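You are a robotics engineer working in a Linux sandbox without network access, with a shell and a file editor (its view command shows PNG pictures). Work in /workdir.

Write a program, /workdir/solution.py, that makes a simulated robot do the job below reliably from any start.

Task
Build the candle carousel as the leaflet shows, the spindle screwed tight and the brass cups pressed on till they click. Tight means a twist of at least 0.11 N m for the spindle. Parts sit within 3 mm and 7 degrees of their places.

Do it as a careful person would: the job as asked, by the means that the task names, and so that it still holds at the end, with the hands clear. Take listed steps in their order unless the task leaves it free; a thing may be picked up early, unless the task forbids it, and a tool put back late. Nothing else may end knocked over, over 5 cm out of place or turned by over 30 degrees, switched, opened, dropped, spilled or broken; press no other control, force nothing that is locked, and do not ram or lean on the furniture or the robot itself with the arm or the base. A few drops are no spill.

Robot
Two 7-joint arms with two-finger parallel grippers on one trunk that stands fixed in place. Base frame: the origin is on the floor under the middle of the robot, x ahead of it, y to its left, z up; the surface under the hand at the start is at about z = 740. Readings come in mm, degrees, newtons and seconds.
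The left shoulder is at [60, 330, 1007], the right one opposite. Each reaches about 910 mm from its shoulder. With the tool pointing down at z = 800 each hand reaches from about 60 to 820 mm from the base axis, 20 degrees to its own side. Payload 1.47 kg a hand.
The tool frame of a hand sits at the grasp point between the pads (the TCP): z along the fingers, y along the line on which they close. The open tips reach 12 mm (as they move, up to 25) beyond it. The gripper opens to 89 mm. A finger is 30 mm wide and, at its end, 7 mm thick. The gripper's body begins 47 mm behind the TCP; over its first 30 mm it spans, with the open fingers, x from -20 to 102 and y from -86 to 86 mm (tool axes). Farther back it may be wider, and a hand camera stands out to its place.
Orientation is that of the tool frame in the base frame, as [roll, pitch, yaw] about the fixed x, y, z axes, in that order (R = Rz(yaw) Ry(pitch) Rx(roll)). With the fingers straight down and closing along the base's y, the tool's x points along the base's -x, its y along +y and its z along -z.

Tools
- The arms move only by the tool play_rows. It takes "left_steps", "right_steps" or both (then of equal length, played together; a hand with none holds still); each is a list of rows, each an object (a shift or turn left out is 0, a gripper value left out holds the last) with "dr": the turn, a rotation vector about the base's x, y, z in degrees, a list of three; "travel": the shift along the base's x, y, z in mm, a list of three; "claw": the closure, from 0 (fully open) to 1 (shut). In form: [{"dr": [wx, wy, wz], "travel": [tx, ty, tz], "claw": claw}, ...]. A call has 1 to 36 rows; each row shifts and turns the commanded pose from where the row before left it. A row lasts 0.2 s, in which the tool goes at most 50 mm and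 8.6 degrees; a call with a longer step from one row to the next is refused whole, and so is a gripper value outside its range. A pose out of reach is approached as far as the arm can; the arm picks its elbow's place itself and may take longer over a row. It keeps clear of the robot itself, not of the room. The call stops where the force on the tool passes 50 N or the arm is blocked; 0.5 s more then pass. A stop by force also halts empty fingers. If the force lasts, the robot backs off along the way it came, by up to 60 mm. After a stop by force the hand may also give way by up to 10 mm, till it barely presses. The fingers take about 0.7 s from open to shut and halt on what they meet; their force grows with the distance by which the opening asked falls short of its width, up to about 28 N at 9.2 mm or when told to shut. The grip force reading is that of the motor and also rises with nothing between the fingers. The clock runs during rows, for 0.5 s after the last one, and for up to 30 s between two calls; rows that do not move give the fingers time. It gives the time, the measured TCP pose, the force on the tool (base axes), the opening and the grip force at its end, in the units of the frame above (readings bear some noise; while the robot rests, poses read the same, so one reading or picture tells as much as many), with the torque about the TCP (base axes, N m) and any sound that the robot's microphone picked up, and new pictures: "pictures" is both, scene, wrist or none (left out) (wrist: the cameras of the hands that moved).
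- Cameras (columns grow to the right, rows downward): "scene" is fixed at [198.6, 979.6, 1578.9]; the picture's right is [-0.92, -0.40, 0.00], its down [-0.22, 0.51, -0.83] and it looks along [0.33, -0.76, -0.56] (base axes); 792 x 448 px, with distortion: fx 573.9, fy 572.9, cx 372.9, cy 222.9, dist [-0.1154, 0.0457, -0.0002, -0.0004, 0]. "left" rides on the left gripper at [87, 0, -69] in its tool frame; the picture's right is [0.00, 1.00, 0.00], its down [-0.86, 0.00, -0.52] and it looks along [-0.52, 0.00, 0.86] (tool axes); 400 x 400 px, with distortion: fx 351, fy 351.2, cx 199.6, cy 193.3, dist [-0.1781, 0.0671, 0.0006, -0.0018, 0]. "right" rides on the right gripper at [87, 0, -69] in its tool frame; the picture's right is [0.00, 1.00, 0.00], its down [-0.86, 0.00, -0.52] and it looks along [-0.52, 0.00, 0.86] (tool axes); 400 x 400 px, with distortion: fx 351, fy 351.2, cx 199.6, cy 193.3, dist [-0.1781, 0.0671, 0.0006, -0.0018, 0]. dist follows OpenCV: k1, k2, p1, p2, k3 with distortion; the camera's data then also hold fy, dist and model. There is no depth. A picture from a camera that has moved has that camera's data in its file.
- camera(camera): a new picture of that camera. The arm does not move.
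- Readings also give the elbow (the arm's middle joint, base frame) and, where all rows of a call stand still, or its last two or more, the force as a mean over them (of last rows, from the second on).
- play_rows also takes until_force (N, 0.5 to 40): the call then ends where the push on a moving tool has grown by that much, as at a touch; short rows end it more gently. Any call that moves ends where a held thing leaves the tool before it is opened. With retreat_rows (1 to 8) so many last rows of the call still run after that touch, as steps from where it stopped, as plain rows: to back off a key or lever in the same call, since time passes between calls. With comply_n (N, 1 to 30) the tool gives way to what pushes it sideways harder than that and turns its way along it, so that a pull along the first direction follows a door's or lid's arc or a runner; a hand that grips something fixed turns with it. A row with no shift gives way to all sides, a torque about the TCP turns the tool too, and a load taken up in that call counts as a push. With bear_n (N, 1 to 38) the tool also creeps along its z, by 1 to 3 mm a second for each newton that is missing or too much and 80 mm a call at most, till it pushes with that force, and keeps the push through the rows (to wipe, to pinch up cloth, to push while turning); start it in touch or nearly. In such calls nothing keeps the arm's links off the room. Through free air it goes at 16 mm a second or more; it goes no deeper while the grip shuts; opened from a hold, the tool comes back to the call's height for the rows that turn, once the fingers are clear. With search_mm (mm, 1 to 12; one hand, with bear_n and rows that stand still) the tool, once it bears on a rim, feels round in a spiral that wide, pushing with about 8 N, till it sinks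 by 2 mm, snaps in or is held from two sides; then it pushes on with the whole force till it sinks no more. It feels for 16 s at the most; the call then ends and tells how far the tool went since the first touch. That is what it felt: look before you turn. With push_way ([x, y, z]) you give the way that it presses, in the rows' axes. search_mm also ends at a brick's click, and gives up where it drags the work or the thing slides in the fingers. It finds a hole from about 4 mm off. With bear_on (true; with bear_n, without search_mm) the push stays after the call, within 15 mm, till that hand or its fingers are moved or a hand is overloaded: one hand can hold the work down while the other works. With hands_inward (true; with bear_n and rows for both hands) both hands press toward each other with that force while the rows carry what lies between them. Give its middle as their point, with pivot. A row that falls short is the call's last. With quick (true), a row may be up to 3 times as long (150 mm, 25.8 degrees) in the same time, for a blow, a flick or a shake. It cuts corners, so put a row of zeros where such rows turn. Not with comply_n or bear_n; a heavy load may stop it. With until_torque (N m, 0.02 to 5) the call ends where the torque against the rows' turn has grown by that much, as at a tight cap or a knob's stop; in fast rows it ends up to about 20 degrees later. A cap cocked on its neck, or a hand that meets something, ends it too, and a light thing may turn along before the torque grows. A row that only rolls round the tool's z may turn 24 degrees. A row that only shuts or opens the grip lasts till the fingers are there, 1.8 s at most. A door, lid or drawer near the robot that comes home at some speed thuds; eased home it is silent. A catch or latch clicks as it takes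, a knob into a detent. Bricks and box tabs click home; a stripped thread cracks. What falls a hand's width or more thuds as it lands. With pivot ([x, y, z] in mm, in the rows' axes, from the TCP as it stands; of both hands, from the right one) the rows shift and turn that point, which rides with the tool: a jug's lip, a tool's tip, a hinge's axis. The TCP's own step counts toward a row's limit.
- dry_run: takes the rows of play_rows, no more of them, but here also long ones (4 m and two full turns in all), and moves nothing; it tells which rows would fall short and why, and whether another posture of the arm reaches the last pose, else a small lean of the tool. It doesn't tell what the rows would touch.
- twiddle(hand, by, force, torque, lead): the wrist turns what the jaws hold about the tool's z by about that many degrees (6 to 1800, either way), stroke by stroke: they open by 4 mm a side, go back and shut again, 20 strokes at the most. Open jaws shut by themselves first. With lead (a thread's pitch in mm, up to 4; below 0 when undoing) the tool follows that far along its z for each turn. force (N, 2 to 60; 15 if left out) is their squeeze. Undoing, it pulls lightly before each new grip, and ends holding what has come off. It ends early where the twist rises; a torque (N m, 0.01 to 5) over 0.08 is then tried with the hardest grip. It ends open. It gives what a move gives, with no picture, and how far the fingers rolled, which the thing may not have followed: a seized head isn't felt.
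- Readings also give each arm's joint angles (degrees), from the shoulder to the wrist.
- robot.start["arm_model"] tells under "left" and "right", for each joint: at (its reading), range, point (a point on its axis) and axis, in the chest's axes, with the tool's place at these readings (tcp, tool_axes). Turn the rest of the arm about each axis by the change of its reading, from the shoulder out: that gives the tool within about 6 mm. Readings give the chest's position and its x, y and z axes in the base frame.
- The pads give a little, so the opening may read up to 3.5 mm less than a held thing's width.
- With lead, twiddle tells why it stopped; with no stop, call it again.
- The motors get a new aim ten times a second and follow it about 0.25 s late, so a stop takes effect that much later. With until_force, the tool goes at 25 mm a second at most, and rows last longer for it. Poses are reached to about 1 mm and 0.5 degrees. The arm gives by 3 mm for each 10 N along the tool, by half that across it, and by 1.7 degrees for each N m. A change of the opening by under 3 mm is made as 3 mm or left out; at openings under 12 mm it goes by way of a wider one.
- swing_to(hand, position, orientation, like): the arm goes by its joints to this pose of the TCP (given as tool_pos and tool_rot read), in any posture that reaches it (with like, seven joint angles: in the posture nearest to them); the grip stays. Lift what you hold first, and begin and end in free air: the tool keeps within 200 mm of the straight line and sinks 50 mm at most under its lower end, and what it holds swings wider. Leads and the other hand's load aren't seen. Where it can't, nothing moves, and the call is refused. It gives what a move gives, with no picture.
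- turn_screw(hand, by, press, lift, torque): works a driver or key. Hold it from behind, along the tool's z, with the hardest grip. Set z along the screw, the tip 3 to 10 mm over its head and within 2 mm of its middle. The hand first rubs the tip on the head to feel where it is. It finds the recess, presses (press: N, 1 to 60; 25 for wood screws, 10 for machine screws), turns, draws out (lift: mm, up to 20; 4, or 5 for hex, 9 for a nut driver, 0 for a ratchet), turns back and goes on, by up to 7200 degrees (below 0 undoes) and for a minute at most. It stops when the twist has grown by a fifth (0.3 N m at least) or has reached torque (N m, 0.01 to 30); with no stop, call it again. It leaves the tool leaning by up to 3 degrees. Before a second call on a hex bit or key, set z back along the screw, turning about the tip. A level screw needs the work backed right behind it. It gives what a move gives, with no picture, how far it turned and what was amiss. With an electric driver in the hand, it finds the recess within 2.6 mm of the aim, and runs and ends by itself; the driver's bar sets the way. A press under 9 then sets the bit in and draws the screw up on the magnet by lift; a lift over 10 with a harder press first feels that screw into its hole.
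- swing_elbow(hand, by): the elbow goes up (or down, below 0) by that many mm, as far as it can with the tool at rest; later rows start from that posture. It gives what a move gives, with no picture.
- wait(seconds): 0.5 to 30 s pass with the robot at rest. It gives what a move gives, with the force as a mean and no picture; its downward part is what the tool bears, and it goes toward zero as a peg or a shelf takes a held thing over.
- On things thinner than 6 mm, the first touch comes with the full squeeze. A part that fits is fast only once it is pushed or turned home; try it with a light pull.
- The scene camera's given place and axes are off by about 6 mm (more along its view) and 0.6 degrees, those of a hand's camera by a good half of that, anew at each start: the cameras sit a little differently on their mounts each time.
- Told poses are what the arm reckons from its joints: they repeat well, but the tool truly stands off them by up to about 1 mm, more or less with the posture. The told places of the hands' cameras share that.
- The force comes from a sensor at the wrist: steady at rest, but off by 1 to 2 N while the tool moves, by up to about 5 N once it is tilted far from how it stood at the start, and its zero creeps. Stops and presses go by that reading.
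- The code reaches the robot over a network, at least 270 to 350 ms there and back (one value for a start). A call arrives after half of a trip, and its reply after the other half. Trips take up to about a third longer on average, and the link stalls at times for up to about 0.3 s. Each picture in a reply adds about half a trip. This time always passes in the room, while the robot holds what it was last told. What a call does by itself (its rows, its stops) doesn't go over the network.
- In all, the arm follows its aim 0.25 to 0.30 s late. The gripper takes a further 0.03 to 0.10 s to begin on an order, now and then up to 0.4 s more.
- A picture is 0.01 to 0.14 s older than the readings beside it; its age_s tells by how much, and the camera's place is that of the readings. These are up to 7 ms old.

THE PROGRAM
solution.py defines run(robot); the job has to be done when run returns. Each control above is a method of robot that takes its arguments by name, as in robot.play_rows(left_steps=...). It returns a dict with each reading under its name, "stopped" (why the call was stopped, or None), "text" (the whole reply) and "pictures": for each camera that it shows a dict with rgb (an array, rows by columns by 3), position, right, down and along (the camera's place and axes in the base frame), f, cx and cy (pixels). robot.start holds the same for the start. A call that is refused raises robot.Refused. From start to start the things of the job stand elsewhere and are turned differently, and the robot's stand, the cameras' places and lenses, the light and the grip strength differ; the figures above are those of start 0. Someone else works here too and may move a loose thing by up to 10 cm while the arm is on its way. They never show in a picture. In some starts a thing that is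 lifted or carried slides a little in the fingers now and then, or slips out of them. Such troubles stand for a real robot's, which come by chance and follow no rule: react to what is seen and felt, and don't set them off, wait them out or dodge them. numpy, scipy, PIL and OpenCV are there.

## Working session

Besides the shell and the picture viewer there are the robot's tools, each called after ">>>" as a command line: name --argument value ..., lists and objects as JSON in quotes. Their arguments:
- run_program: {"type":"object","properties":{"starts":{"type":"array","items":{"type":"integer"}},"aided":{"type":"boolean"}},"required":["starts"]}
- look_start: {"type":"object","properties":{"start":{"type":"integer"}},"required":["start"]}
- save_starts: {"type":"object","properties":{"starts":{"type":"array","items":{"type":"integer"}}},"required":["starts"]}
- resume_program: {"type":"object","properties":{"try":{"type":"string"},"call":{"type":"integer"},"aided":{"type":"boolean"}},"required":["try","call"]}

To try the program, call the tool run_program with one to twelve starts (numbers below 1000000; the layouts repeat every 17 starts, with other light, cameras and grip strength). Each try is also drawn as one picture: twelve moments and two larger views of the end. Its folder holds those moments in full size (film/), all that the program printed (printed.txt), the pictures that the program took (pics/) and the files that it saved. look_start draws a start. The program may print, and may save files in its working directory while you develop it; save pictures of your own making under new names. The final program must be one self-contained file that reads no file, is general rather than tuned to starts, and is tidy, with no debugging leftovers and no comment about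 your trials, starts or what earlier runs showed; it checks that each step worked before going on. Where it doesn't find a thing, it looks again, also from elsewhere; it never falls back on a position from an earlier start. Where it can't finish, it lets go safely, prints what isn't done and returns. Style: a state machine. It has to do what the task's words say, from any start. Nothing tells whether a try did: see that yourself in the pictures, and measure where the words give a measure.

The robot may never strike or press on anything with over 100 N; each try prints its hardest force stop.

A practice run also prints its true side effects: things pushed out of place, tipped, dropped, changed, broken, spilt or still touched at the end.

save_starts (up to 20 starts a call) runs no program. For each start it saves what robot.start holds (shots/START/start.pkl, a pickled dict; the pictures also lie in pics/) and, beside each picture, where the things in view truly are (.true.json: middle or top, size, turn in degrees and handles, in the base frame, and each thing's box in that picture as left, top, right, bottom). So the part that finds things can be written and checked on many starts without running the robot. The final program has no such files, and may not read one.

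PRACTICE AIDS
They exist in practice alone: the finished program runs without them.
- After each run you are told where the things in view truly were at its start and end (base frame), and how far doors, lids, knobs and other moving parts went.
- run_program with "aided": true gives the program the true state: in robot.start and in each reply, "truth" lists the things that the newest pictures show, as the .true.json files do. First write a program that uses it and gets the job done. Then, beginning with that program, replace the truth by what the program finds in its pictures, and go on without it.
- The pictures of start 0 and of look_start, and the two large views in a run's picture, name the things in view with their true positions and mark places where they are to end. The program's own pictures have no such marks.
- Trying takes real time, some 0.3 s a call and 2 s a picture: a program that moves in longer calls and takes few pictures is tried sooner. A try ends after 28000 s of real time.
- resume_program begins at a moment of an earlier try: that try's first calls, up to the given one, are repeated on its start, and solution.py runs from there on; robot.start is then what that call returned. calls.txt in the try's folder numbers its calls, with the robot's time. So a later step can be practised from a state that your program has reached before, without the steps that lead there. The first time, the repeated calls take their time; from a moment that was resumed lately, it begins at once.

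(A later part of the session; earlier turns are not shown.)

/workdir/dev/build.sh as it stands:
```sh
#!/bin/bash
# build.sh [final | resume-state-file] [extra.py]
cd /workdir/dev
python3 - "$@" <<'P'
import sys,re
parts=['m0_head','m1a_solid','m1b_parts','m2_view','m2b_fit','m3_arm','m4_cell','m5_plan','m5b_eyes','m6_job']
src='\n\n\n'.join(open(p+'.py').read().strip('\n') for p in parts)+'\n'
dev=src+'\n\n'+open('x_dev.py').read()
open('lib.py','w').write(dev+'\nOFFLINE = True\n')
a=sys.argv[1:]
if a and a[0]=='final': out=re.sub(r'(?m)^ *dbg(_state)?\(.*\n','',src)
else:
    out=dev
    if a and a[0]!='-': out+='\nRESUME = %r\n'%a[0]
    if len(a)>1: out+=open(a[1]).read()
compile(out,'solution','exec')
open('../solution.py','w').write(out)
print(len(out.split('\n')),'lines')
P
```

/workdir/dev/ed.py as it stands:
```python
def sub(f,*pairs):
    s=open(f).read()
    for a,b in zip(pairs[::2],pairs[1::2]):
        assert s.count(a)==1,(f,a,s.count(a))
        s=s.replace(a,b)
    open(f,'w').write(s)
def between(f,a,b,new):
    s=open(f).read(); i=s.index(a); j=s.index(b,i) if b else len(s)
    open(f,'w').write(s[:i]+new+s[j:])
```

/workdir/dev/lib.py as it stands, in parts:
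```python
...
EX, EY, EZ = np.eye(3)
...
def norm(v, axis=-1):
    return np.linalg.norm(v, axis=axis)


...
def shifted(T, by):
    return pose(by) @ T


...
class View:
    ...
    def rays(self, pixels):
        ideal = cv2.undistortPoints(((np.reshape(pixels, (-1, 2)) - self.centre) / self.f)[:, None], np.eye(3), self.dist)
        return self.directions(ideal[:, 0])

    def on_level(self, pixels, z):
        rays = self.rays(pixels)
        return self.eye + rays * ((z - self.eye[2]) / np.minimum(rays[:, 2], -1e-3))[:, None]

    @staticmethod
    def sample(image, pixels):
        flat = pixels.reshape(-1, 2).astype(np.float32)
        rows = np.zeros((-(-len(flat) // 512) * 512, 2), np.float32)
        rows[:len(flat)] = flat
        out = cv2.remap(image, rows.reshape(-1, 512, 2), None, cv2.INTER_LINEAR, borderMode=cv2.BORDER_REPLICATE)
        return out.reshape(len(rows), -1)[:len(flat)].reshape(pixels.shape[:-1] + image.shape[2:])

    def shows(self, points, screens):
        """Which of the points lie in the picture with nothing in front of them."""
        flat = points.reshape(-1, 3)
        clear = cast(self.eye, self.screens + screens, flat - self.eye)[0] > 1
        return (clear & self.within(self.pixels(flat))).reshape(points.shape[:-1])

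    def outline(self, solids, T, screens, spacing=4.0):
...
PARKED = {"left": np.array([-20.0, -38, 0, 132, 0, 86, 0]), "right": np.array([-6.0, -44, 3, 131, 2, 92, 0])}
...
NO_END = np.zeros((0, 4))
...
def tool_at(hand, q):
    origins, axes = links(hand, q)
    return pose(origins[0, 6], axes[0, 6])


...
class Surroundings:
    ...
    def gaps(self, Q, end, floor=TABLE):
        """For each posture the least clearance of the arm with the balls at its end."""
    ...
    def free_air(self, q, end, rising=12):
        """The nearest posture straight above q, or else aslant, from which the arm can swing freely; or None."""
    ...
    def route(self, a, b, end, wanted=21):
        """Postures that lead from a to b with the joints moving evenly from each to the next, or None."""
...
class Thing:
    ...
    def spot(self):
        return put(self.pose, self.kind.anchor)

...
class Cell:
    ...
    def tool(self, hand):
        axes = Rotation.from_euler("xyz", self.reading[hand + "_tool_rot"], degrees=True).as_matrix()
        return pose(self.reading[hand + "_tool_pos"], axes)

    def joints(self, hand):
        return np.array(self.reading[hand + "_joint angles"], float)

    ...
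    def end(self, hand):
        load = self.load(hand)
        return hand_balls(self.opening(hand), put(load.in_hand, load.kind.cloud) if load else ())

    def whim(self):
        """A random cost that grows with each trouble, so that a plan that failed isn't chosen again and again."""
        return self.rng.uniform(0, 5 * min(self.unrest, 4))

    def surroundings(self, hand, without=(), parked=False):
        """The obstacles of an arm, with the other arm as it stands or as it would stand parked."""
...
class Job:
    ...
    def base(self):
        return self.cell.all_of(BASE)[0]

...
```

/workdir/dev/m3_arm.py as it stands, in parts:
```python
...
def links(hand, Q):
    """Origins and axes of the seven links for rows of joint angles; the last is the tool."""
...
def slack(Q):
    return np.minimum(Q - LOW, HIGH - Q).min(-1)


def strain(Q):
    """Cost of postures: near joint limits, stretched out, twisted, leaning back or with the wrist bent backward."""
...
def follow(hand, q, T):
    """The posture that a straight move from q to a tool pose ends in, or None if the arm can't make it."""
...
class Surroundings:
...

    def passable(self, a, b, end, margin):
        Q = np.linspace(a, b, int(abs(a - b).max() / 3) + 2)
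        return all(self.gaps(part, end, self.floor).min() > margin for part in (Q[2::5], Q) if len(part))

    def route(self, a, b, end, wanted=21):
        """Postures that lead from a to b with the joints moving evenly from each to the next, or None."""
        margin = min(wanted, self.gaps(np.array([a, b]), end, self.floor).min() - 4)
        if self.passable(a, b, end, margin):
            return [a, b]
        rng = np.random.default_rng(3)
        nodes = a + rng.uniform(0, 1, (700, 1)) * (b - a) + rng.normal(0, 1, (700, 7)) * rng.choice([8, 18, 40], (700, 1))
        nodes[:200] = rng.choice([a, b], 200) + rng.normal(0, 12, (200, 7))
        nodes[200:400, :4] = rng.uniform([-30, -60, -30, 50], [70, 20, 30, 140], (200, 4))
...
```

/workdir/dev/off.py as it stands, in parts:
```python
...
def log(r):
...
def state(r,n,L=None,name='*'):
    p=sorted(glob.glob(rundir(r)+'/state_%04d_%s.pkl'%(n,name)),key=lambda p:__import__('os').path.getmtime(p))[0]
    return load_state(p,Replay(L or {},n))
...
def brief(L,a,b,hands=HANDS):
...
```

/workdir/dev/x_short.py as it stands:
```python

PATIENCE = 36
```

>>> run_program --starts '[50,51,52,53,54,55,56,57,58,59,60,61]' --aided true

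```text
start 50: the program ran to its end; ended at 2230 s after 1060 calls; force stops 0; side effects: none; picture: runs/024_start50/film.png
truly, at the start (base frame, mm): carousel base middle [655.0, 37.0, 756.0], turned -87.0 degrees; beeswax candle middle [660.0, 295.0, 777.0], turned -90.0 degrees; beeswax candle middle [660.0, 245.0, 777.0], turned -90.0 degrees; beeswax candle middle [660.0, 195.0, 777.0], turned -90.0 degrees; rotor hub middle [566.0, -208.0, 772.0], turned -173.0 degrees; rotor vane middle [748.0, -70.0, 767.0], turned -180.0 degrees; rotor vane middle [775.0, 217.0, 750.0], turned -46.0 degrees; rotor vane middle [737.0, -183.0, 764.0], turned 1.0 degrees; rotor vane middle [843.0, -305.0, 750.0], turned -111.0 degrees; rotor vane middle [748.0, -270.0, 767.0], turned -180.0 degrees; rotor vane middle [748.0, -320.0, 767.0], turned -180.0 degrees; candle cup middle [798.0, 33.0, 752.0], turned -87.0 degrees; candle cup middle [522.0, 120.0, 752.0], turned 74.0 degrees; candle cup middle [399.0, 135.0, 752.0], turned -59.0 degrees; spindle middle [615.0, 256.0, 754.0], turned 75.0 degrees; spacer middle [550.0, 575.0, 750.0], turned -90.0 degrees
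truly, at the end (base frame, mm): carousel base middle [400.0, -27.0, 756.0], turned 119.0 degrees; beeswax candle middle [447.0, -55.0, 804.0], turned 134.0 degrees; beeswax candle middle [400.0, 29.0, 804.0], turned 150.0 degrees; beeswax candle middle [351.0, -54.0, 804.0], turned -103.0 degrees; rotor hub middle [400.0, -27.0, 962.0], turned -60.0 degrees; rotor vane middle [434.0, 33.0, 978.0], turned 60.0 degrees; rotor vane middle [365.0, 33.0, 978.0], turned 120.0 degrees; rotor vane middle [331.0, -26.0, 978.0], turned 180.0 degrees; rotor vane middle [469.0, -27.0, 978.0], turned 0.0 degrees; rotor vane middle [434.0, -87.0, 978.0], turned -60.0 degrees; rotor vane middle [365.0, -86.0, 978.0], turned -120.0 degrees; candle cup middle [447.0, -55.0, 774.0], turned 172.0 degrees; candle cup middle [352.0, -54.0, 774.0], turned 134.0 degrees; candle cup middle [400.0, 28.0, 774.0], turned 25.0 degrees; spindle middle [400.0, -27.0, 857.0], turned 47.0 degrees
hand_over: the spindle has slipped out of the fingers
aim: the spindle has slipped out of the fingers
aim: the vane has slipped out of the fingers
hand_over: the vane has slipped out of the fingers
The carousel is built.

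start 51: the program ran to its end; ended at 2405 s after 1124 calls; force stops 0; side effects: none; picture: runs/024_start51/film.png
truly, at the start (base frame, mm): carousel base middle [587.0, 17.0, 756.0], turned -89.0 degrees; beeswax candle middle [610.0, 295.0, 777.0], turned -90.0 degrees; beeswax candle middle [610.0, 245.0, 777.0], turned -90.0 degrees; beeswax candle middle [610.0, 195.0, 777.0], turned -90.0 degrees; rotor hub middle [476.0, -268.0, 772.0], turned -162.0 degrees; rotor vane middle [412.0, 49.0, 750.0], turned 97.0 degrees; rotor vane middle [418.0, -67.0, 750.0], turned 106.0 degrees; rotor vane middle [591.0, -139.0, 750.0], turned -179.0 degrees; rotor vane middle [576.0, -381.0, 750.0], turned 108.0 degrees; rotor vane middle [783.0, -261.0, 763.0], turned -164.0 degrees; rotor vane middle [698.0, -320.0, 767.0], turned -180.0 degrees; candle cup middle [498.0, -165.0, 752.0], turned -30.0 degrees; candle cup middle [659.0, 269.0, 752.0], turned -128.0 degrees; candle cup middle [728.0, 274.0, 752.0], turned 19.0 degrees; spindle middle [704.0, 254.0, 754.0], turned 98.0 degrees; wick pin middle [691.0, 441.0, 823.0], turned -90.0 degrees
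truly, at the end (base frame, mm): carousel base middle [372.0, 212.0, 756.0], turned -137.0 degrees; beeswax candle middle [318.0, 199.0, 804.0], turned 66.0 degrees; beeswax candle middle [388.0, 265.0, 804.0], turned 128.0 degrees; beeswax candle middle [409.0, 171.0, 804.0], turned 18.0 degrees; rotor hub middle [371.0, 211.0, 962.0], turned -115.0 degrees; rotor vane middle [303.0, 206.0, 978.0], turned -175.0 degrees; rotor vane middle [401.0, 274.0, 978.0], turned 65.0 degrees; rotor vane middle [410.0, 154.0, 978.0], turned -56.0 degrees; rotor vane middle [332.0, 268.0, 978.0], turned 124.0 degrees; rotor vane middle [440.0, 217.0, 978.0], turned 5.0 degrees; rotor vane middle [342.0, 149.0, 978.0], turned -115.0 degrees; candle cup middle [318.0, 199.0, 774.0], turned 19.0 degrees; candle cup middle [409.0, 172.0, 774.0], turned -162.0 degrees; candle cup middle [388.0, 264.0, 774.0], turned -70.0 degrees; spindle middle [372.0, 212.0, 857.0], turned 172.0 degrees; wick pin middle [691.0, 441.0, 823.0], turned -90.0 degrees
aim: the spindle has slipped out of the fingers
aim: the candle doesn't come to rest over its seat
aim: the vane has slipped out of the fingers
The carousel is built.

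start 52: the program ran to its end; ended at 2282 s after 1118 calls; force stops 0; side effects: none; picture: runs/024_start52/film.png
truly, at the start (base frame, mm): carousel base middle [597.0, 7.0, 756.0], turned -89.0 degrees; beeswax candle middle [610.0, 295.0, 777.0], turned -90.0 degrees; beeswax candle middle [610.0, 245.0, 777.0], turned -90.0 degrees; beeswax candle middle [610.0, 195.0, 777.0], turned -90.0 degrees; rotor hub middle [391.0, 59.0, 772.0], turned 180.0 degrees; rotor vane middle [410.0, -44.0, 750.0], turned 109.0 degrees; rotor vane middle [887.0, -256.0, 750.0], turned -89.0 degrees; rotor vane middle [695.0, -367.0, 750.0], turned 142.0 degrees; rotor vane middle [524.0, -387.0, 750.0], turned -111.0 degrees; rotor vane middle [679.0, -194.0, 749.0], turned -121.0 degrees; rotor vane middle [475.0, -169.0, 750.0], turned -151.0 degrees; candle cup middle [727.0, 34.0, 752.0], turned 139.0 degrees; candle cup middle [488.0, 154.0, 752.0], turned 100.0 degrees; candle cup middle [554.0, 226.0, 752.0], turned -140.0 degrees; spindle middle [722.0, 177.0, 754.0], turned -50.0 degrees; wick pin middle [691.0, 441.0, 823.0], turned -90.0 degrees
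truly, at the end (base frame, mm): carousel base middle [381.0, 208.0, 756.0], turned -48.0 degrees; beeswax candle middle [328.0, 225.0, 804.0], turned -158.0 degrees; beeswax candle middle [392.0, 154.0, 804.0], turned -48.0 degrees; beeswax candle middle [422.0, 244.0, 804.0], turned 112.0 degrees; rotor hub middle [381.0, 208.0, 962.0], turned -153.0 degrees; rotor vane middle [442.0, 240.0, 978.0], turned 27.0 degrees; rotor vane middle [439.0, 171.0, 978.0], turned -33.0 degrees; rotor vane middle [384.0, 277.0, 978.0], turned 87.0 degrees; rotor vane middle [319.0, 177.0, 978.0], turned -153.0 degrees; rotor vane middle [322.0, 246.0, 978.0], turned 147.0 degrees; rotor vane middle [377.0, 139.0, 978.0], turned -93.0 degrees; candle cup middle [328.0, 225.0, 774.0], turned 136.0 degrees; candle cup middle [422.0, 245.0, 774.0], turned 106.0 degrees; candle cup middle [392.0, 154.0, 774.0], turned 31.0 degrees; spindle middle [381.0, 208.0, 857.0], turned 38.0 degrees; wick pin middle [691.0, 441.0, 823.0], turned -90.0 degrees
aim: the spindle has slipped out of the fingers
aim: the vane has slipped out of the fingers
The carousel is built.

start 53: the program ran to its end; ended at 2009 s after 997 calls; force stops 0; side effects: none; picture: runs/024_start53/film.png
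truly, at the start (base frame, mm): carousel base middle [623.0, -39.0, 756.0], turned -91.0 degrees; beeswax candle middle [660.0, 195.0, 777.0], turned -90.0 degrees; beeswax candle middle [660.0, 145.0, 777.0], turned -90.0 degrees; beeswax candle middle [660.0, 95.0, 777.0], turned -90.0 degrees; rotor hub middle [607.0, -302.0, 772.0], turned 164.0 degrees; rotor vane middle [748.0, -170.0, 767.0], turned -180.0 degrees; rotor vane middle [508.0, -138.0, 750.0], turned 61.0 degrees; rotor vane middle [731.0, -293.0, 750.0], turned 84.0 degrees; rotor vane middle [885.0, -340.0, 750.0], turned 3.0 degrees; rotor vane middle [597.0, -444.0, 750.0], turned 178.0 degrees; rotor vane middle [738.0, -426.0, 750.0], turned 59.0 degrees; candle cup middle [727.0, 130.0, 752.0], turned 141.0 degrees; candle cup middle [485.0, 198.0, 752.0], turned 13.0 degrees; spindle middle [769.0, -92.0, 754.0], turned -106.0 degrees; spacer middle [550.0, 475.0, 750.0], turned -90.0 degrees; pouring plate middle [555.0, 700.0, 758.0], turned -90.0 degrees
truly, at the end (base frame, mm): carousel base middle [365.0, 94.0, 756.0], turned 52.0 degrees; beeswax candle middle [322.0, 128.0, 804.0], turned 179.0 degrees; rotor hub middle [365.0, 94.0, 962.0], turned -141.0 degrees; rotor vane middle [418.0, 138.0, 978.0], turned 39.0 degrees; rotor vane middle [375.0, 26.0, 978.0], turned -81.0 degrees; rotor vane middle [300.0, 118.0, 978.0], turned 159.0 degrees; rotor vane middle [429.0, 69.0, 978.0], turned -21.0 degrees; rotor vane middle [311.0, 50.0, 978.0], turned -141.0 degrees; rotor vane middle [353.0, 162.0, 978.0], turned 99.0 degrees; candle cup middle [322.0, 128.0, 774.0], turned 77.0 degrees; spindle middle [365.0, 94.0, 857.0], turned 18.0 degrees; spacer middle [550.0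, 405.0, 750.0], turned -90.0 degrees; spacer middle [550.0, 475.0, 750.0], turned -90.0 degrees; thumb nut middle [630.0, 405.0, 748.0], turned 90.0 degrees; thumb nut middle [630.0, 475.0, 748.0], turned 90.0 degrees
aim: the spindle has slipped out of the fingers
aim: the vane has slipped out of the fingers
The carousel is built.

start 54: the program ran to its end; ended at 2115 s after 1000 calls; force stops 0; side effects: none; picture: runs/024_start54/film.png
truly, at the start (base frame, mm): carousel base middle [596.0, 54.0, 756.0], turned -84.0 degrees; beeswax candle middle [610.0, 295.0, 777.0], turned -90.0 degrees; beeswax candle middle [610.0, 245.0, 777.0], turned -90.0 degrees; beeswax candle middle [610.0, 195.0, 777.0], turned -90.0 degrees; rotor hub middle [507.0, -150.0, 772.0], turned 42.0 degrees; rotor vane middle [767.0, -52.0, 750.0], turned -92.0 degrees; rotor vane middle [696.0, 247.0, 750.0], turned 63.0 degrees; rotor vane middle [632.0, -139.0, 750.0], turned -147.0 degrees; rotor vane middle [680.0, -271.0, 750.0], turned 52.0 degrees; rotor vane middle [591.0, -302.0, 750.0], turned -45.0 degrees; rotor vane middle [858.0, -365.0, 750.0], turned 16.0 degrees; candle cup middle [731.0, 361.0, 752.0], turned 55.0 degrees; candle cup middle [503.0, 221.0, 752.0], turned -152.0 degrees; candle cup middle [575.0, 409.0, 752.0], turned -101.0 degrees; spindle middle [359.0, 178.0, 754.0], turned 21.0 degrees; spacer middle [500.0, 575.0, 750.0], turned -90.0 degrees
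truly, at the end (base frame, mm): carousel base middle [448.0, 50.0, 756.0], turned 28.0 degrees; beeswax candle middle [504.0, 48.0, 804.0], turned -90.0 degrees; beeswax candle middle [423.0, 100.0, 804.0], turned -133.0 degrees; beeswax candle middle [419.0, 4.0, 804.0], turned -90.0 degrees; rotor hub middle [448.0, 50.0, 962.0], turned 61.0 degrees; rotor vane middle [517.0, 52.0, 978.0], turned 1.0 degrees; rotor vane middle [415.0, -10.0, 977.0], turned -119.0 degrees; rotor vane middle [412.0, 109.0, 978.0], turned 121.0 degrees; rotor vane middle [379.0, 49.0, 977.0], turned -179.0 degrees; rotor vane middle [484.0, -9.0, 978.0], turned -59.0 degrees; rotor vane middle [481.0, 111.0, 978.0], turned 61.0 degrees; candle cup middle [503.0, 48.0, 774.0], turned 173.0 degrees; candle cup middle [419.0, 4.0, 774.0], turned -162.0 degrees; candle cup middle [423.0, 99.0, 774.0], turned -171.0 degrees; spindle middle [448.0, 50.0, 857.0], turned 127.0 degrees; spacer middle [500.0, 505.0, 750.0], turned -90.0 degrees
aim: the candle has slipped out of the fingers
aim: the vane has slipped out of the fingers
The carousel is built.

start 55: the program ran to its end; ended at 3084 s after 1454 calls; force stops 0; side effects: carousel vane1 is still touched; picture: runs/024_start55/film.png
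truly, at the start (base frame, mm): carousel base middle [474.0, 55.0, 756.0], turned -179.0 degrees; beeswax candle middle [610.0, 295.0, 777.0], turned -90.0 degrees; beeswax candle middle [610.0, 245.0, 777.0], turned -90.0 degrees; beeswax candle middle [610.0, 195.0, 777.0], turned -90.0 degrees; rotor hub middle [398.0, -203.0, 772.0], turned -104.0 degrees; rotor vane middle [497.0, -108.0, 750.0], turned -145.0 degrees; rotor vane middle [702.0, -42.0, 750.0], turned 18.0 degrees; rotor vane middle [548.0, -209.0, 750.0], turned -5.0 degrees; rotor vane middle [586.0, -355.0, 750.0], turned 112.0 degrees; rotor vane middle [679.0, -287.0, 750.0], turned 54.0 degrees; rotor vane middle [816.0, -217.0, 750.0], turned -106.0 degrees; candle cup middle [538.0, 415.0, 752.0], turned -125.0 degrees; candle cup middle [647.0, 92.0, 752.0], turned 108.0 degrees; candle cup middle [787.0, 353.0, 752.0], turned -54.0 degrees; spindle middle [711.0, 227.0, 754.0], turned 58.0 degrees; wick pin middle [691.0, 441.0, 823.0], turned -90.0 degrees
truly, at the end (base frame, mm): carousel base middle [404.0, 113.0, 756.0], turned 72.0 degrees; beeswax candle middle [351.0, 130.0, 804.0], turned -130.0 degrees; beeswax candle middle [415.0, 60.0, 804.0], turned -12.0 degrees; beeswax candle middle [445.0, 150.0, 804.0], turned 93.0 degrees; rotor hub middle [403.0, 114.0, 962.0], turned -90.0 degrees; rotor vane middle [463.0, 149.0, 977.0], turned 30.0 degrees; rotor vane middle [30.0, 67.0, 750.0], turned 6.0 degrees; rotor vane middle [344.0, 148.0, 978.0], turned 150.0 degrees; rotor vane middle [403.0, 183.0, 977.0], turned 90.0 degrees; rotor vane middle [404.0, 45.0, 979.0], turned -90.0 degrees; rotor vane middle [463.0, 80.0, 978.0], turned -30.0 degrees; candle cup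 middle [444.0, 150.0, 774.0], turned 44.0 degrees; candle cup middle [415.0, 60.0, 774.0], turned 167.0 degrees; candle cup middle [351.0, 130.0, 774.0], turned 2.0 degrees; spindle middle [404.0, 113.0, 857.0], turned 85.0 degrees; spacer middle [500.0, 505.0, 750.0], turned -90.0 degrees
aim: the spindle has slipped out of the fingers
aim: the vane has slipped out of the fingers
Not done: 1 vane(s) not mounted

start 56: the program ran to its end; ended at 2327 s after 1114 calls; force stops 0; side effects: none; picture: runs/024_start56/film.png
truly, at the start (base frame, mm): carousel base middle [399.0, -34.0, 756.0], turned 15.0 degrees; beeswax candle middle [610.0, 295.0, 777.0], turned -90.0 degrees; beeswax candle middle [610.0, 245.0, 777.0], turned -90.0 degrees; beeswax candle middle [610.0, 195.0, 777.0], turned -90.0 degrees; rotor hub middle [439.0, -241.0, 772.0], turned 65.0 degrees; rotor vane middle [725.0, -37.0, 750.0], turned -17.0 degrees; rotor vane middle [810.0, -305.0, 750.0], turned -63.0 degrees; rotor vane middle [568.0, -4.0, 750.0], turned -161.0 degrees; rotor vane middle [698.0, -220.0, 767.0], turned -180.0 degrees; rotor vane middle [698.0, -270.0, 767.0], turned -180.0 degrees; rotor vane middle [608.0, -374.0, 750.0], turned -99.0 degrees; candle cup middle [657.0, 184.0, 752.0], turned 9.0 degrees; candle cup middle [313.0, 275.0, 752.0], turned 132.0 degrees; candle cup middle [733.0, 135.0, 752.0], turned 133.0 degrees; spindle middle [611.0, 378.0, 754.0], turned 124.0 degrees; wick pin middle [691.0, 441.0, 823.0], turned -90.0 degrees
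truly, at the end (base frame, mm): carousel base middle [386.0, 120.0, 756.0], turned -130.0 degrees; beeswax candle middle [334.0, 101.0, 804.0], turned -48.0 degrees; beeswax candle middle [428.0, 84.0, 804.0], turned 12.0 degrees; beeswax candle middle [395.0, 174.0, 804.0], turned -158.0 degrees; rotor hub middle [386.0, 120.0, 962.0], turned 107.0 degrees; rotor vane middle [365.0, 186.0, 978.0], turned 107.0 degrees; rotor vane middle [319.0, 135.0, 978.0], turned 168.0 degrees; rotor vane middle [339.0, 69.0, 978.0], turned -133.0 degrees; rotor vane middle [453.0, 105.0, 978.0], turned -13.0 degrees; rotor vane middle [406.0, 54.0, 978.0], turned -73.0 degrees; rotor vane middle [433.0, 171.0, 978.0], turned 47.0 degrees; candle cup middle [428.0, 84.0, 774.0], turned 20.0 degrees; candle cup middle [395.0, 174.0, 774.0], turned 157.0 degrees; candle cup middle [334.0, 101.0, 774.0], turned -148.0 degrees; spindle middle [386.0, 120.0, 857.0], turned -34.0 degrees; spacer middle [500.0, 505.0, 750.0], turned -90.0 degrees
aim: the cup has slipped out of the fingers
pick: the vane has slipped out of the fingers
hand_over: the vane has slipped out of the fingers
aim: the vane has slipped out of the fingers
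The carousel is built.

start 57: the program ran to its end; ended at 2782 s after 1139 calls; force stops 0; side effects: none; picture: runs/024_start57/film.png
truly, at the start (base frame, mm): carousel base middle [502.0, -72.0, 756.0], turned 75.0 degrees; beeswax candle middle [610.0, 195.0, 777.0], turned -90.0 degrees; beeswax candle middle [610.0, 145.0, 777.0], turned -90.0 degrees; beeswax candle middle [610.0, 95.0, 777.0], turned -90.0 degrees; rotor hub middle [557.0, -278.0, 772.0], turned -169.0 degrees; rotor vane middle [698.0, -170.0, 767.0], turned -180.0 degrees; rotor vane middle [686.0, -99.0, 750.0], turned 141.0 degrees; rotor vane middle [710.0, -292.0, 759.0], turned -46.0 degrees; rotor vane middle [443.0, -286.0, 750.0], turned 102.0 degrees; rotor vane middle [921.0, -285.0, 750.0], turned 58.0 degrees; rotor vane middle [740.0, -515.0, 750.0], turned -90.0 degrees; candle cup middle [693.0, 199.0, 752.0], turned 30.0 degrees; candle cup middle [624.0, 287.0, 752.0], turned 173.0 degrees; candle cup middle [694.0, 56.0, 752.0], turned -33.0 degrees; spindle middle [484.0, 201.0, 754.0], turned 45.0 degrees; wick pin middle [691.0, 341.0, 823.0], turned -90.0 degrees
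truly, at the end (base frame, mm): carousel base middle [413.0, -17.0, 756.0], turned 52.0 degrees; beeswax candle middle [464.0, 4.0, 804.0], turned -166.0 degrees; beeswax candle middle [405.0, -72.0, 804.0], turned -44.0 degrees; beeswax candle middle [370.0, 17.0, 804.0], turned -128.0 degrees; rotor hub middle [413.0, -17.0, 962.0], turned -143.0 degrees; rotor vane middle [349.0, 9.0, 978.0], turned 157.0 degrees; rotor vane middle [467.0, 25.0, 979.0], turned 37.0 degrees; rotor vane middle [422.0, -86.0, 977.0], turned -83.0 degrees; rotor vane middle [358.0, -59.0, 977.0], turned -143.0 degrees; rotor vane middle [420.0, -328.0, 750.0], turned -143.0 degrees; rotor vane middle [476.0, -44.0, 978.0], turned -22.0 degrees; candle cup middle [464.0, 3.0, 774.0], turned -74.0 degrees; candle cup middle [405.0, -71.0, 774.0], turned -117.0 degrees; candle cup middle [370.0, 17.0, 774.0], turned -61.0 degrees; spindle middle [413.0, -17.0, 857.0], turned 94.0 degrees
aim: the spindle has slipped out of the fingers
pick: the left hand shut to 0 mm on a width of 23 mm
aim: the vane has slipped out of the fingers
recover: the left hand falls short of its aim
hand_over: no free way for the left arm
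inspect: no camera gets a view of the place
inspect: no camera gets a view of the place
inspect: no camera gets a view of the place
inspect: no camera gets a view of the place
inspect: no camera gets a view of the place
inspect: no camera gets a view of the place
inspect: no camera gets a view of the place
inspect: no camera gets a view of the place
inspect: no camera gets a view of the place
inspect: no camera gets a view of the place
inspect: no camera gets a view of the place
inspect: no camera gets a view of the place
inspect: no camera gets a view of the place
inspect: no camera gets a view of the place
inspect: no camera gets a view of the place
inspect: no camera gets a view of the place
inspect: no camera gets a view of the place
inspect: no camera gets a view of the place
Not done: 1 vane(s) not mounted

start 58: the program ran to its end; ended at 2509 s after 1139 calls; force stops 0; side effects: none; picture: runs/024_start58/film.png
truly, at the start (base frame, mm): carousel base middle [657.0, -4.0, 756.0], turned -90.0 degrees; beeswax candle middle [660.0, 245.0, 777.0], turned -90.0 degrees; beeswax candle middle [660.0, 195.0, 777.0], turned -90.0 degrees; beeswax candle middle [660.0, 145.0, 777.0], turned -90.0 degrees; rotor hub middle [459.0, -190.0, 772.0], turned -6.0 degrees; rotor vane middle [810.0, -74.0, 750.0], turned -91.0 degrees; rotor vane middle [748.0, -170.0, 767.0], turned -180.0 degrees; rotor vane middle [830.0, -343.0, 750.0], turned -99.0 degrees; rotor vane middle [690.0, -453.0, 750.0], turned 133.0 degrees; rotor vane middle [730.0, -346.0, 750.0], turned 72.0 degrees; rotor vane middle [648.0, -249.0, 750.0], turned 51.0 degrees; candle cup middle [494.0, 70.0, 752.0], turned 72.0 degrees; candle cup middle [403.0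, 259.0, 752.0], turned -82.0 degrees; candle cup middle [761.0, 123.0, 752.0], turned 57.0 degrees; spindle middle [699.0, 213.0, 754.0], turned -94.0 degrees; pouring plate middle [555.0, 750.0, 758.0], turned -90.0 degrees
truly, at the end (base frame, mm): carousel base middle [383.0, -26.0, 756.0], turned 64.0 degrees; beeswax candle middle [334.0, -2.0, 804.0], turned -116.0 degrees; beeswax candle middle [387.0, -81.0, 804.0], turned -40.0 degrees; rotor hub middle [382.0, -26.0, 962.0], turned 87.0 degrees; rotor vane middle [439.0, -63.0, 981.0], turned -33.0 degrees; rotor vane middle [442.0, 6.0, 981.0], turned 27.0 degrees; rotor vane middle [321.0, -58.0, 974.0], turned -151.0 degrees; rotor vane middle [384.0, 43.0, 978.0], turned 87.0 degrees; rotor vane middle [323.0, 11.0, 975.0], turned 147.0 degrees; rotor vane middle [378.0, -95.0, 977.0], turned -92.0 degrees; candle cup middle [387.0, -81.0, 774.0], turned 129.0 degrees; candle cup middle [334.0, -1.0, 774.0], turned 6.0 degrees; spacer middle [550.0, 455.0, 750.0], turned -90.0 degrees; spacer middle [550.0, 525.0, 750.0], turned -90.0 degrees; thumb nut middle [630.0, 455.0, 748.0], turned 90.0 degrees
aim: the hub has slipped out of the fingers
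pick: the right hand shut to 13 mm on a width of 21.7 mm
aim: the vane has slipped out of the fingers
The carousel is built.

start 59: the program ran to its end; ended at 2053 s after 1049 calls; force stops 0; side effects: none; picture: runs/024_start59/film.png
truly, at the start (base frame, mm): carousel base middle [576.0, -54.0, 756.0], turned -92.0 degrees; beeswax candle middle [610.0, 195.0, 777.0], turned -90.0 degrees; beeswax candle middle [610.0, 145.0, 777.0], turned -90.0 degrees; beeswax candle middle [610.0, 95.0, 777.0], turned -90.0 degrees; rotor hub middle [355.0, -282.0, 772.0], turned 139.0 degrees; rotor vane middle [698.0, -170.0, 767.0], turned -180.0 degrees; rotor vane middle [408.0, -108.0, 750.0], turned -156.0 degrees; rotor vane middle [542.0, -425.0, 750.0], turned -44.0 degrees; rotor vane middle [807.0, -403.0, 750.0], turned -67.0 degrees; rotor vane middle [698.0, -370.0, 767.0], turned -180.0 degrees; rotor vane middle [633.0, -478.0, 750.0], turned -103.0 degrees; candle cup middle [736.0, -39.0, 752.0], turned 178.0 degrees; candle cup middle [532.0, 269.0, 752.0], turned -124.0 degrees; candle cup middle [337.0, 89.0, 752.0], turned 75.0 degrees; spindle middle [717.0, 183.0, 754.0], turned -49.0 degrees; wick pin middle [691.0, 341.0, 823.0], turned -90.0 degrees
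truly, at the end (base frame, mm): carousel base middle [455.0, 125.0, 756.0], turned 68.0 degrees; beeswax candle middle [404.0, 145.0, 804.0], turned 158.0 degrees; beeswax candle middle [463.0, 70.0, 804.0], turned 104.0 degrees; beeswax candle middle [499.0, 158.0, 804.0], turned -149.0 degrees; rotor hub middle [457.0, 125.0, 962.0], turned -53.0 degrees; rotor vane middle [389.0, 117.0, 982.0], turned -173.0 degrees; rotor vane middle [499.0, 69.0, 976.0], turned -53.0 degrees; rotor vane middle [431.0, 61.0, 980.0], turned -113.0 degrees; rotor vane middle [526.0, 132.0, 974.0], turned 6.0 degrees; rotor vane middle [485.0, 188.0, 976.0], turned 67.0 degrees; rotor vane middle [416.0, 180.0, 980.0], turned 127.0 degrees; candle cup middle [404.0, 145.0, 774.0], turned 83.0 degrees; candle cup middle [463.0, 70.0, 774.0], turned -101.0 degrees; candle cup middle [499.0, 158.0, 774.0], turned 131.0 degrees; spindle middle [455.0, 125.0, 857.0], turned -90.0 degrees; spacer middle [502.0, 408.0, 750.0], turned -93.0 degrees
aim: the candle has slipped out of the fingers
aim: the vane has slipped out of the fingers
The carousel is built.

start 60: the program ran to its end; ended at 2236 s after 1027 calls; force stops 0; side effects: none; picture: runs/024_start60/film.png
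truly, at the start (base frame, mm): carousel base middle [617.0, -44.0, 756.0], turned -78.0 degrees; beeswax candle middle [610.0, 245.0, 777.0], turned -90.0 degrees; beeswax candle middle [610.0, 195.0, 777.0], turned -90.0 degrees; beeswax candle middle [610.0, 145.0, 777.0], turned -90.0 degrees; rotor hub middle [410.0, -197.0, 772.0], turned -7.0 degrees; rotor vane middle [701.0, 198.0, 750.0], turned 17.0 degrees; rotor vane middle [782.0, -228.0, 765.0], turned 149.0 degrees; rotor vane middle [620.0, -199.0, 750.0], turned 135.0 degrees; rotor vane middle [604.0, -331.0, 750.0], turned -34.0 degrees; rotor vane middle [851.0, -325.0, 750.0], turned -96.0 degrees; rotor vane middle [573.0, -428.0, 750.0], turned 126.0 degrees; candle cup middle [531.0, -190.0, 752.0], turned -85.0 degrees; candle cup middle [448.0, -18.0, 752.0], turned 168.0 degrees; candle cup middle [479.0, 181.0, 752.0], turned -159.0 degrees; spindle middle [546.0, 344.0, 754.0], turned -162.0 degrees; wick pin middle [691.0, 391.0, 823.0], turned -90.0 degrees
truly, at the end (base frame, mm): carousel base middle [358.0, 109.0, 756.0], turned 72.0 degrees; beeswax candle middle [305.0, 126.0, 804.0], turned 118.0 degrees; beeswax candle middle [399.0, 145.0, 804.0], turned 87.0 degrees; beeswax candle middle [368.0, 54.0, 804.0], turned 21.0 degrees; rotor hub middle [358.0, 108.0, 962.0], turned 30.0 degrees; rotor vane middle [357.0, 39.0, 978.0], turned -90.0 degrees; rotor vane middle [417.0, 74.0, 978.0], turned -30.0 degrees; rotor vane middle [417.0, 143.0, 978.0], turned 30.0 degrees; rotor vane middle [298.0, 143.0, 978.0], turned 150.0 degrees; rotor vane middle [297.0, 75.0, 978.0], turned -151.0 degrees; rotor vane middle [358.0, 177.0, 978.0], turned 90.0 degrees; candle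 cup middle [305.0, 126.0, 774.0], turned -41.0 degrees; candle cup middle [369.0, 55.0, 774.0], turned -137.0 degrees; candle cup middle [399.0, 145.0, 774.0], turned 156.0 degrees; spindle middle [358.0, 109.0, 857.0], turned -73.0 degrees; spacer middle [500.0, 455.0, 750.0], turned -90.0 degrees
pick: the right hand shut to 0 mm on a width of 23 mm
aim: the candle has slipped out of the fingers
aim: the vane has slipped out of the fingers
pick: the right hand falls short of its aim
The carousel is built.

start 61: the program ran to its end; ended at 1807 s after 830 calls; force stops 0; side effects: carousel hub on the floor; picture: runs/024_start61/film.png
truly, at the start (base frame, mm): carousel base middle [574.0, -137.0, 756.0], turned 169.0 degrees; beeswax candle middle [660.0, 195.0, 777.0], turned -90.0 degrees; beeswax candle middle [660.0, 145.0, 777.0], turned -90.0 degrees; beeswax candle middle [660.0, 95.0, 777.0], turned -90.0 degrees; rotor hub middle [458.0, -336.0, 772.0], turned -172.0 degrees; rotor vane middle [748.0, -170.0, 767.0], turned -180.0 degrees; rotor vane middle [748.0, -220.0, 767.0], turned -180.0 degrees; rotor vane middle [657.0, -542.0, 750.0], turned -38.0 degrees; rotor vane middle [712.0, -295.0, 750.0], turned 9.0 degrees; rotor vane middle [594.0, -402.0, 750.0], turned -126.0 degrees; rotor vane middle [719.0, -447.0, 750.0], turned -93.0 degrees; candle cup middle [756.0, -73.0, 752.0], turned -74.0 degrees; candle cup middle [569.0, 15.0, 752.0], turned 176.0 degrees; candle cup middle [762.0, 9.0, 752.0], turned 123.0 degrees; spindle middle [522.0, 279.0, 754.0], turned 113.0 degrees; wick pin middle [741.0, 341.0, 823.0], turned -90.0 degrees
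truly, at the end (base frame, mm): carousel base middle [398.0, -24.0, 756.0], turned -67.0 degrees; beeswax candle middle [354.0, 9.0, 804.0], turned -156.0 degrees; beeswax candle middle [391.0, -79.0, 804.0], turned -50.0 degrees; beeswax candle middle [449.0, -3.0, 804.0], turned 62.0 degrees; rotor hub middle [192.0, 619.0, 31.0], turned 112.0 degrees; rotor vane middle [748.0, -170.0, 767.0], turned -180.0 degrees; rotor vane middle [748.0, -220.0, 767.0], turned -180.0 degrees; candle cup middle [449.0, -3.0, 774.0], turned 62.0 degrees; candle cup middle [391.0, -79.0, 774.0], turned -154.0 degrees; candle cup middle [354.0, 9.0, 774.0], turned 60.0 degrees; spindle middle [398.0, -24.0, 857.0], turned -96.0 degrees; spacer middle [550.0, 405.0, 750.0], turned -90.0 degrees; spacer middle [550.0, 475.0, 750.0], turned -90.0 degrees; thumb nut middle [630.0, 405.0, 748.0], turned 90.0 degrees; thumb nut middle [630.0, 475.0, 748.0], turned 90.0 degrees
aim: the hub has slipped out of the fingers
Not done: 1 hub(s) not mounted, 6 vane(s) not mounted
```

```bash
cd /workdir/dev; python3 sm.py 24:57 | cut -c1-420 | tail -4; grep -n "leant" ../runs/024*/dbg.txt | cut -c1-200; grep -n "== \|Trouble\|NoWay\|DROP\|^pick\|meeting" ../runs/024_start57/dbg.txt | awk -F: '$1>0' | tail -75 | head -28 | cut -c1-220
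```

```text
 vane:L740 P748 (r g609 c102.2) b H758 PD758 
 vane:L828 P833 (r g54 c34.6) b H844 b A866 ... M891 t-0.63 
 vane:L981 P988 (r g627 c103.3) b H998 PD998 
 vane:L1007 P1013 (l g31 c30.7) b H1024 !!NoWay: no free way for the left arm!! R I1026 !!Trouble: no camera gets a view of the place!! R I1032 !!Trouble: no camera gets a view of the place!! R I1038 !!Trouble: no camera gets a view of the place!! R I1044 !!Trouble: no camera gets a view of the place!! R I1050 !!Trouble: no camera gets a view of the place!! R I1056 !!Trouble: no camera gets a view of the place!! R I1
663:meeting 50.5 [382.9 294.3 956.8] [-0.63 -0.69 -0.37] [0.46 0.56 -0.68] [-10.9 18.8 -7.25 110.4 31.7 114.1 132.0] [40.8 18.4 15.7 114.3 -83.5 7.10 30.0]
669:    raise NoWay(f"no free way for the {hand} arm")
670:<run_path>.NoWay: no free way for the left arm
672:== recover call 1025 t 2142 real 2787 cpu 383 vane
673:== inspect call 1026 t 2147 real 2791 cpu 383 vane
679:    raise Trouble("no camera gets a view of the place")
680:<run_path>.Trouble: no camera gets a view of the place
682:== recover call 1031 t 2179 real 2857 cpu 415 vane
683:== inspect call 1032 t 2185 real 2862 cpu 415 vane
689:    raise Trouble("no camera gets a view of the place")
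690:<run_path>.Trouble: no camera gets a view of the place
692:== recover call 1037 t 2216 real 2928 cpu 445 vane
693:== inspect call 1038 t 2222 real 2932 cpu 445 vane
699:    raise Trouble("no camera gets a view of the place")
700:<run_path>.Trouble: no camera gets a view of the place
702:== recover call 1043 t 2254 real 2997 cpu 477 vane
703:== inspect call 1044 t 2260 real 3001 cpu 477 vane
709:    raise Trouble("no camera gets a view of the place")
710:<run_path>.Trouble: no camera gets a view of the place
712:== recover call 1049 t 2291 real 3069 cpu 507 vane
713:== inspect call 1050 t 2296 real 3074 cpu 507 vane
719:    raise Trouble("no camera gets a view of the place")
720:<run_path>.Trouble: no camera gets a view of the place
722:== recover call 1055 t 2327 real 3128 cpu 536 vane
723:== inspect call 1056 t 2332 real 3132 cpu 536 vane
729:    raise Trouble("no camera gets a view of the place")
730:<run_path>.Trouble: no camera gets a view of the place
732:== recover call 1061 t 2362 real 3185 cpu 565 vane
```

```bash
cd /workdir/dev; ./build.sh - x_short.py; cat > t14.py <<'E'
from off import *
L=log((24,57))
brief(L,1020,1028)
job,st=state((24,57),1024,name='hand_over')
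cell=job.cell; hand='left'
for k in (1025,): cell.reading.update(L[k][2])
q=cell.joints(hand); end=cell.end(hand); around=cell.surroundings(hand)
print(q, cell.tool(hand)[:3,3], around.gaps(q,end), around.gaps(q,end,around.floor), around.gaps(q,NO_END))
s=around.free_air(q,end,28); print('start',s, s is not None and (tool_at(hand,s)[:3,3], around.gaps(s,end,around.floor)))
for name,g in (('meet',np.array([-10.9,18.8,-7.25,110.4,31.7,114.1,132.0])),('park',PARKED[hand])):
    g2=around.free_air(g,end); print(name,g2, around.gaps(g,end,around.floor))
    t=time.time(); print(around.route(s,g2,end), time.time()-t)
print(job.base.spot,[ (t.kind.name,t.spot.round()) for t in cell.things if not t.host])
E
python3 t14.py | cut -c1-250
```

```text
2543 lines
1020 play_ l 1x{'travel': [12.3, -3.9, -15.0], 'dr': [0.3, 0.7, -0.1]} | t2129 [377, -329, 804] F [-1.3, -1.3, 0.2] o 16.1 [68, 50, 1, 78, -47, 36, -35] 
1021 play_ l 1x{'travel': [0.8, 0.3, 1.5], 'dr': [0.0, 0.0, -0.0]} | t2130 [378, -329, 805] F [-1.4, -1.2, -0.2] o 16.1 [68, 50, 1, 78, -46, 36, -36] 
1022 play_ l 7x{'travel': [2.6, -1.0, -4.1], 'dr': [0.0, 0.0, -0.0]} | t2133 [396, -336, 777] F [-1.5, -1.2, 0.1] o 16.1 [67, 56, 0, 73, -46, 35, -36] 
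1023 play_ l 1x{'claw': 1.0} | t2134 [396, -336, 776] F [-1.4, -1.4, 0.2] o 2.4 [67, 56, 1, 72, -46, 36, -37] 
1024 play_ l 5x{'travel': [0.0, 0.0, 5.0], 'dr': [0.0, 0.0, 0.0]} | t2136 [396, -335, 802] F [-1.4, -1.2, -0.1] o 2.4 [67, 53, 2, 74, -45, 38, -39] 
1025 swing r like [-6, -44, 3, 131, 2, 92, 0] | t2142 [313, -335, 1103] F [0.0, 0.9, 0.6] o 88.8 [-6, -44, 3, 131, 2, 92, 0] 
1026 play_ l 1x{'claw': 1.0} | t2147 [396, -336, 802] F [-1.3, -1.1, -0.2] o 2.4 [67, 53, 2, 73, -45, 38, -39] 
1027 swing r like [-6, -44, 3, 131, 2, 92, 0] | t2152 [313, -335, 1103] F [-0.1, 1.3, 0.6] o 88.8 [-6, -44, 3, 131, 2, 92, 0] 
1028 swing r like [-6, -44, 3, 131, 2, 92, 0] | t2159 [313, -335, 1103] F [-0.3, 1.2, 0.6] o 88.8 [-6, -44, 3, 131, 2, 92, 0] 
[ 66.7  53.2   1.8  73.4 -45.2  37.7 -38.9] [ 396.1 -335.5  801.8] [19.94765688] [-35.05234312] [28.63344937]
start [ 69.07341736  39.56381346   3.5360733   84.21523553 -44.43195084
  42.28312331 -37.75693507] (array([ 348.58975727, -317.93255002,  876.03871121]), array([12.39816013]))
meet [-10.9   18.8   -7.25 110.4   31.7  114.1  132.  ] [88.704805]
None 2.578918695449829
park [-20. -38.   0. 132.   0.  86.   0.] [94.58217405]
None 1.9984829425811768
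[412.40555503 -15.84981683 762.96343923] [('base', array([412., -16., 763.])), ('vane', array([ 409., -342.,  780.]))]
```

```bash
cd /workdir/dev; cat > e.py <<'E'
from ed import *
between('m3_arm.py','    def route(self',None,'''    def waypoints(self, a, b, end, wanted):
        """Some free postures near a and b, between them and drawn in toward the shoulder."""
        rng = np.random.default_rng(3)
        nodes = a + rng.uniform(0, 1, (700, 1)) * (b - a) + rng.normal(0, 1, (700, 7)) * rng.choice([8, 18, 40], (700, 1))
        nodes[:200] = rng.choice([a, b], 200) + rng.normal(0, 12, (200, 7))
        nodes[200:400, :4] = rng.uniform([-30, -60, -30, 50], [70, 20, 30, 140], (200, 4))
        nodes = nodes[slack(nodes) > 8]
        raised = [follow(self.hand, q, shifted(tool_at(self.hand, q), EZ * h)) for q in (a, b) for h in (40, 90, 150)]
        nodes = np.r_[[PARKED[self.hand]] + [q for q in raised if q is not None], rng.permutation(nodes)]
        return nodes[self.gaps(nodes, end, self.floor) > wanted + 4][:150]

    def explore(self, a, b, end, margin):
        """Postures along a winding way from a to b, found by growing free paths from both till they meet."""
        rng, trees = np.random.default_rng(int(100 * self.whim())), [[[a]], [[b]]]
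        for _ in range(700):
            trees.reverse()
            aim = rng.choice([a, b, PARKED[self.hand]]) + rng.normal(0, rng.choice([15, 40]), 7)
            ways = []
            for tree in trees:
                path = min(tree, key=lambda path: norm(path[-1] - aim))
                Q = self.steps(path[-1], aim)
                free = np.cumprod((self.gaps(Q, end, self.floor) > margin) & (slack(Q) > 3)).sum()
                if free < min(3, len(Q)):
                    break
                aim = Q[free - 1 - (free < len(Q))]
                tree.append(path + [aim])
                ways += path[1:] + [aim]
                if tree is trees[1] and free == len(Q):
                    return np.array(ways)
        return np.zeros((0, 7))

    def chain(self, a, b, nodes, end, wanted, margin):
        """The cheapest passable chain from a to b over any of the nodes, or None."""
        nodes = np.r_[[a, b], nodes]
        tips = links(self.hand, nodes)[0][:, 6]
        cost = norm(nodes[:, None] - nodes) + 0.3 * norm(tips[:, None] - tips) + 20
        cost += cost ** 2 / 400 + 3 * strain(nodes) + 0.02 * np.maximum(0, 70 - self.gaps(nodes, end)) ** 2
        cost[0, 1] = cost[1, 0] = 0
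        checked = set()
        for _ in range(250):
            before = dijkstra(cost, indices=0, return_predecessors=True)[1]
            chain = [1]
            while chain[0] > 0:
                chain.insert(0, before[chain[0]])
            if chain[0] < 0:
                break
            for i, j in zip(chain, chain[1:]):
                if (i, j) not in checked and not self.passable(nodes[i], nodes[j], end, margin if min(i, j) < 2 else wanted):
                    cost[i, j] = cost[j, i] = 0
                    break
                checked.add((i, j))
            else:
                return list(nodes[chain])
        return None

    def route(self, a, b, end):
        """Postures that lead from a to b with the joints moving evenly from each to the next, or None."""
        at_ends = self.gaps(np.array([a, b]), end, self.floor).min() - 4
        for wanted, find_nodes in ((21, self.waypoints), (9, self.waypoints), (min(9, at_ends), self.explore)):
            margin = min(wanted, at_ends)
            if self.passable(a, b, end, margin):
                return [a, b]
            route = self.chain(a, b, find_nodes(a, b, end, wanted), end, wanted, margin)
            if route:
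                return route
        return None
''')
sub('m3_arm.py','''    def passable(self, a, b, end, margin):
        Q = np.linspace(a, b, int(abs(a - b).max() / 3) + 2)
''','''    @staticmethod
    def steps(a, b):
        return np.linspace(a, b, int(abs(a - b).max() / 3) + 2)

    def passable(self, a, b, end, margin):
        Q = self.steps(a, b)
''','''(self.gaps(Q, end, self.floor) > margin) & (slack(Q) > 3)''','''(self.gaps(Q, end, self.floor) > margin + 2) & (slack(Q) > 3)''')
E
python3 e.py; ./build.sh - x_short.py; cat >> t14.py <<'E'
for u in range(1,6):
    cell.unrest=u; t=time.time(); r=around.route(s,g,end); print(time.time()-t, r and (len(r),min(around.gaps(around.steps(a,b),end).min() for a,b in zip(r,r[1:]))))
brief(L,1013,1019)
E
python3 t14.py | tail -n +13 | cut -c1-200
```

```text
2580 lines
meet [-10.9   18.8   -7.25 110.4   31.7  114.1  132.  ] [88.704805]
[array([ 69.07341736,  39.56381346,   3.5360733 ,  84.21523553,
       -44.43195084,  42.28312331, -37.75693507]), array([ 57.17771676,  25.04110278,  13.13794782, 100.87901132,
       -16.10519759,  44.67186063,  23.91262151]), array([ 37.83572525,   0.99603938,  20.71371458, 101.62571226,
        -3.29203103,  58.45816531,  59.01416009]), array([-11.88731623, -34.78011316,   5.33059064, 122.19257086,
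        -1.94420451,  97.75963205,  22.40146718]), array([-10.9 ,  18.8 ,  -7.25, 110.4 ,  31.7 , 114.1 , 132.  ])] 7.364032506942749
park [-20. -38.   0. 132.   0.  86.   0.] [94.58217405]
[array([ 69.07341736,  39.56381346,   3.5360733 ,  84.21523553,
       -44.43195084,  42.28312331, -37.75693507]), array([ 55.87527223,  21.93787284,  16.03236963, 105.64954611,
       -26.44908191,  56.48496516, -33.14184697]), array([ 50.97395545,  23.39115124,   6.06608901,  91.57977057,
       -44.01814037,  38.33990625, -24.43701548]), array([-20., -38.,   0., 132.,   0.,  86.,   0.])] 2.9644510746002197
[412.40555503 -15.84981683 762.96343923] [('base', array([412., -16., 763.])), ('vane', array([ 409., -342.,  780.]))]
11.385101556777954 (5, np.float64(12.398160125577704))
5.3749260902404785 (5, np.float64(12.398160125577704))
11.257169723510742 None
5.107342958450317 (4, np.float64(10.606058473693793))
9.348294019699097 (4, np.float64(12.398160125577704))
1013 camera right
1014 swing r like [-6, -44, 3, 131, 2, 92, 0] | t2116 [313, -335, 1103] F [-0.1, 0.7, 0.8] o 88.8 [-6, -44, 3, 131, 2, 92, 0] 
1015 swing l like [4, -33, -21, 88, -21, 73, -1] | t2120 [380, 574, 1428] F [-0.8, -1.4, 0.2] o 16.1 [3, -32, -20, 88, -20, 73, -2] 
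1016 swing l like [62, 31, 4, 103, -53, 16, -10] | t2124 [338, -298, 882] F [-1.2, -0.8, 0.3] o 16.1 [62, 30, 4, 103, -52, 16, -10] 
1017 swing l like [69, 42, 0, 86, -46, 37, -36] | t2125 [369, -309, 846] F [-1.1, -0.8, 0.2] o 16.1 [69, 42, 1, 86, -47, 37, -36] 
1018 play_ l 2x{'travel': [-1.8, -8.0, -13.1], 'dr': [-0.1, 0.0, -0.0]} | t2127 [366, -325, 820] F [-1.6, -1.3, 0.1] o 16.1 [70, 47, 0, 82, -47, 37, -34] 
1019 camera left
```

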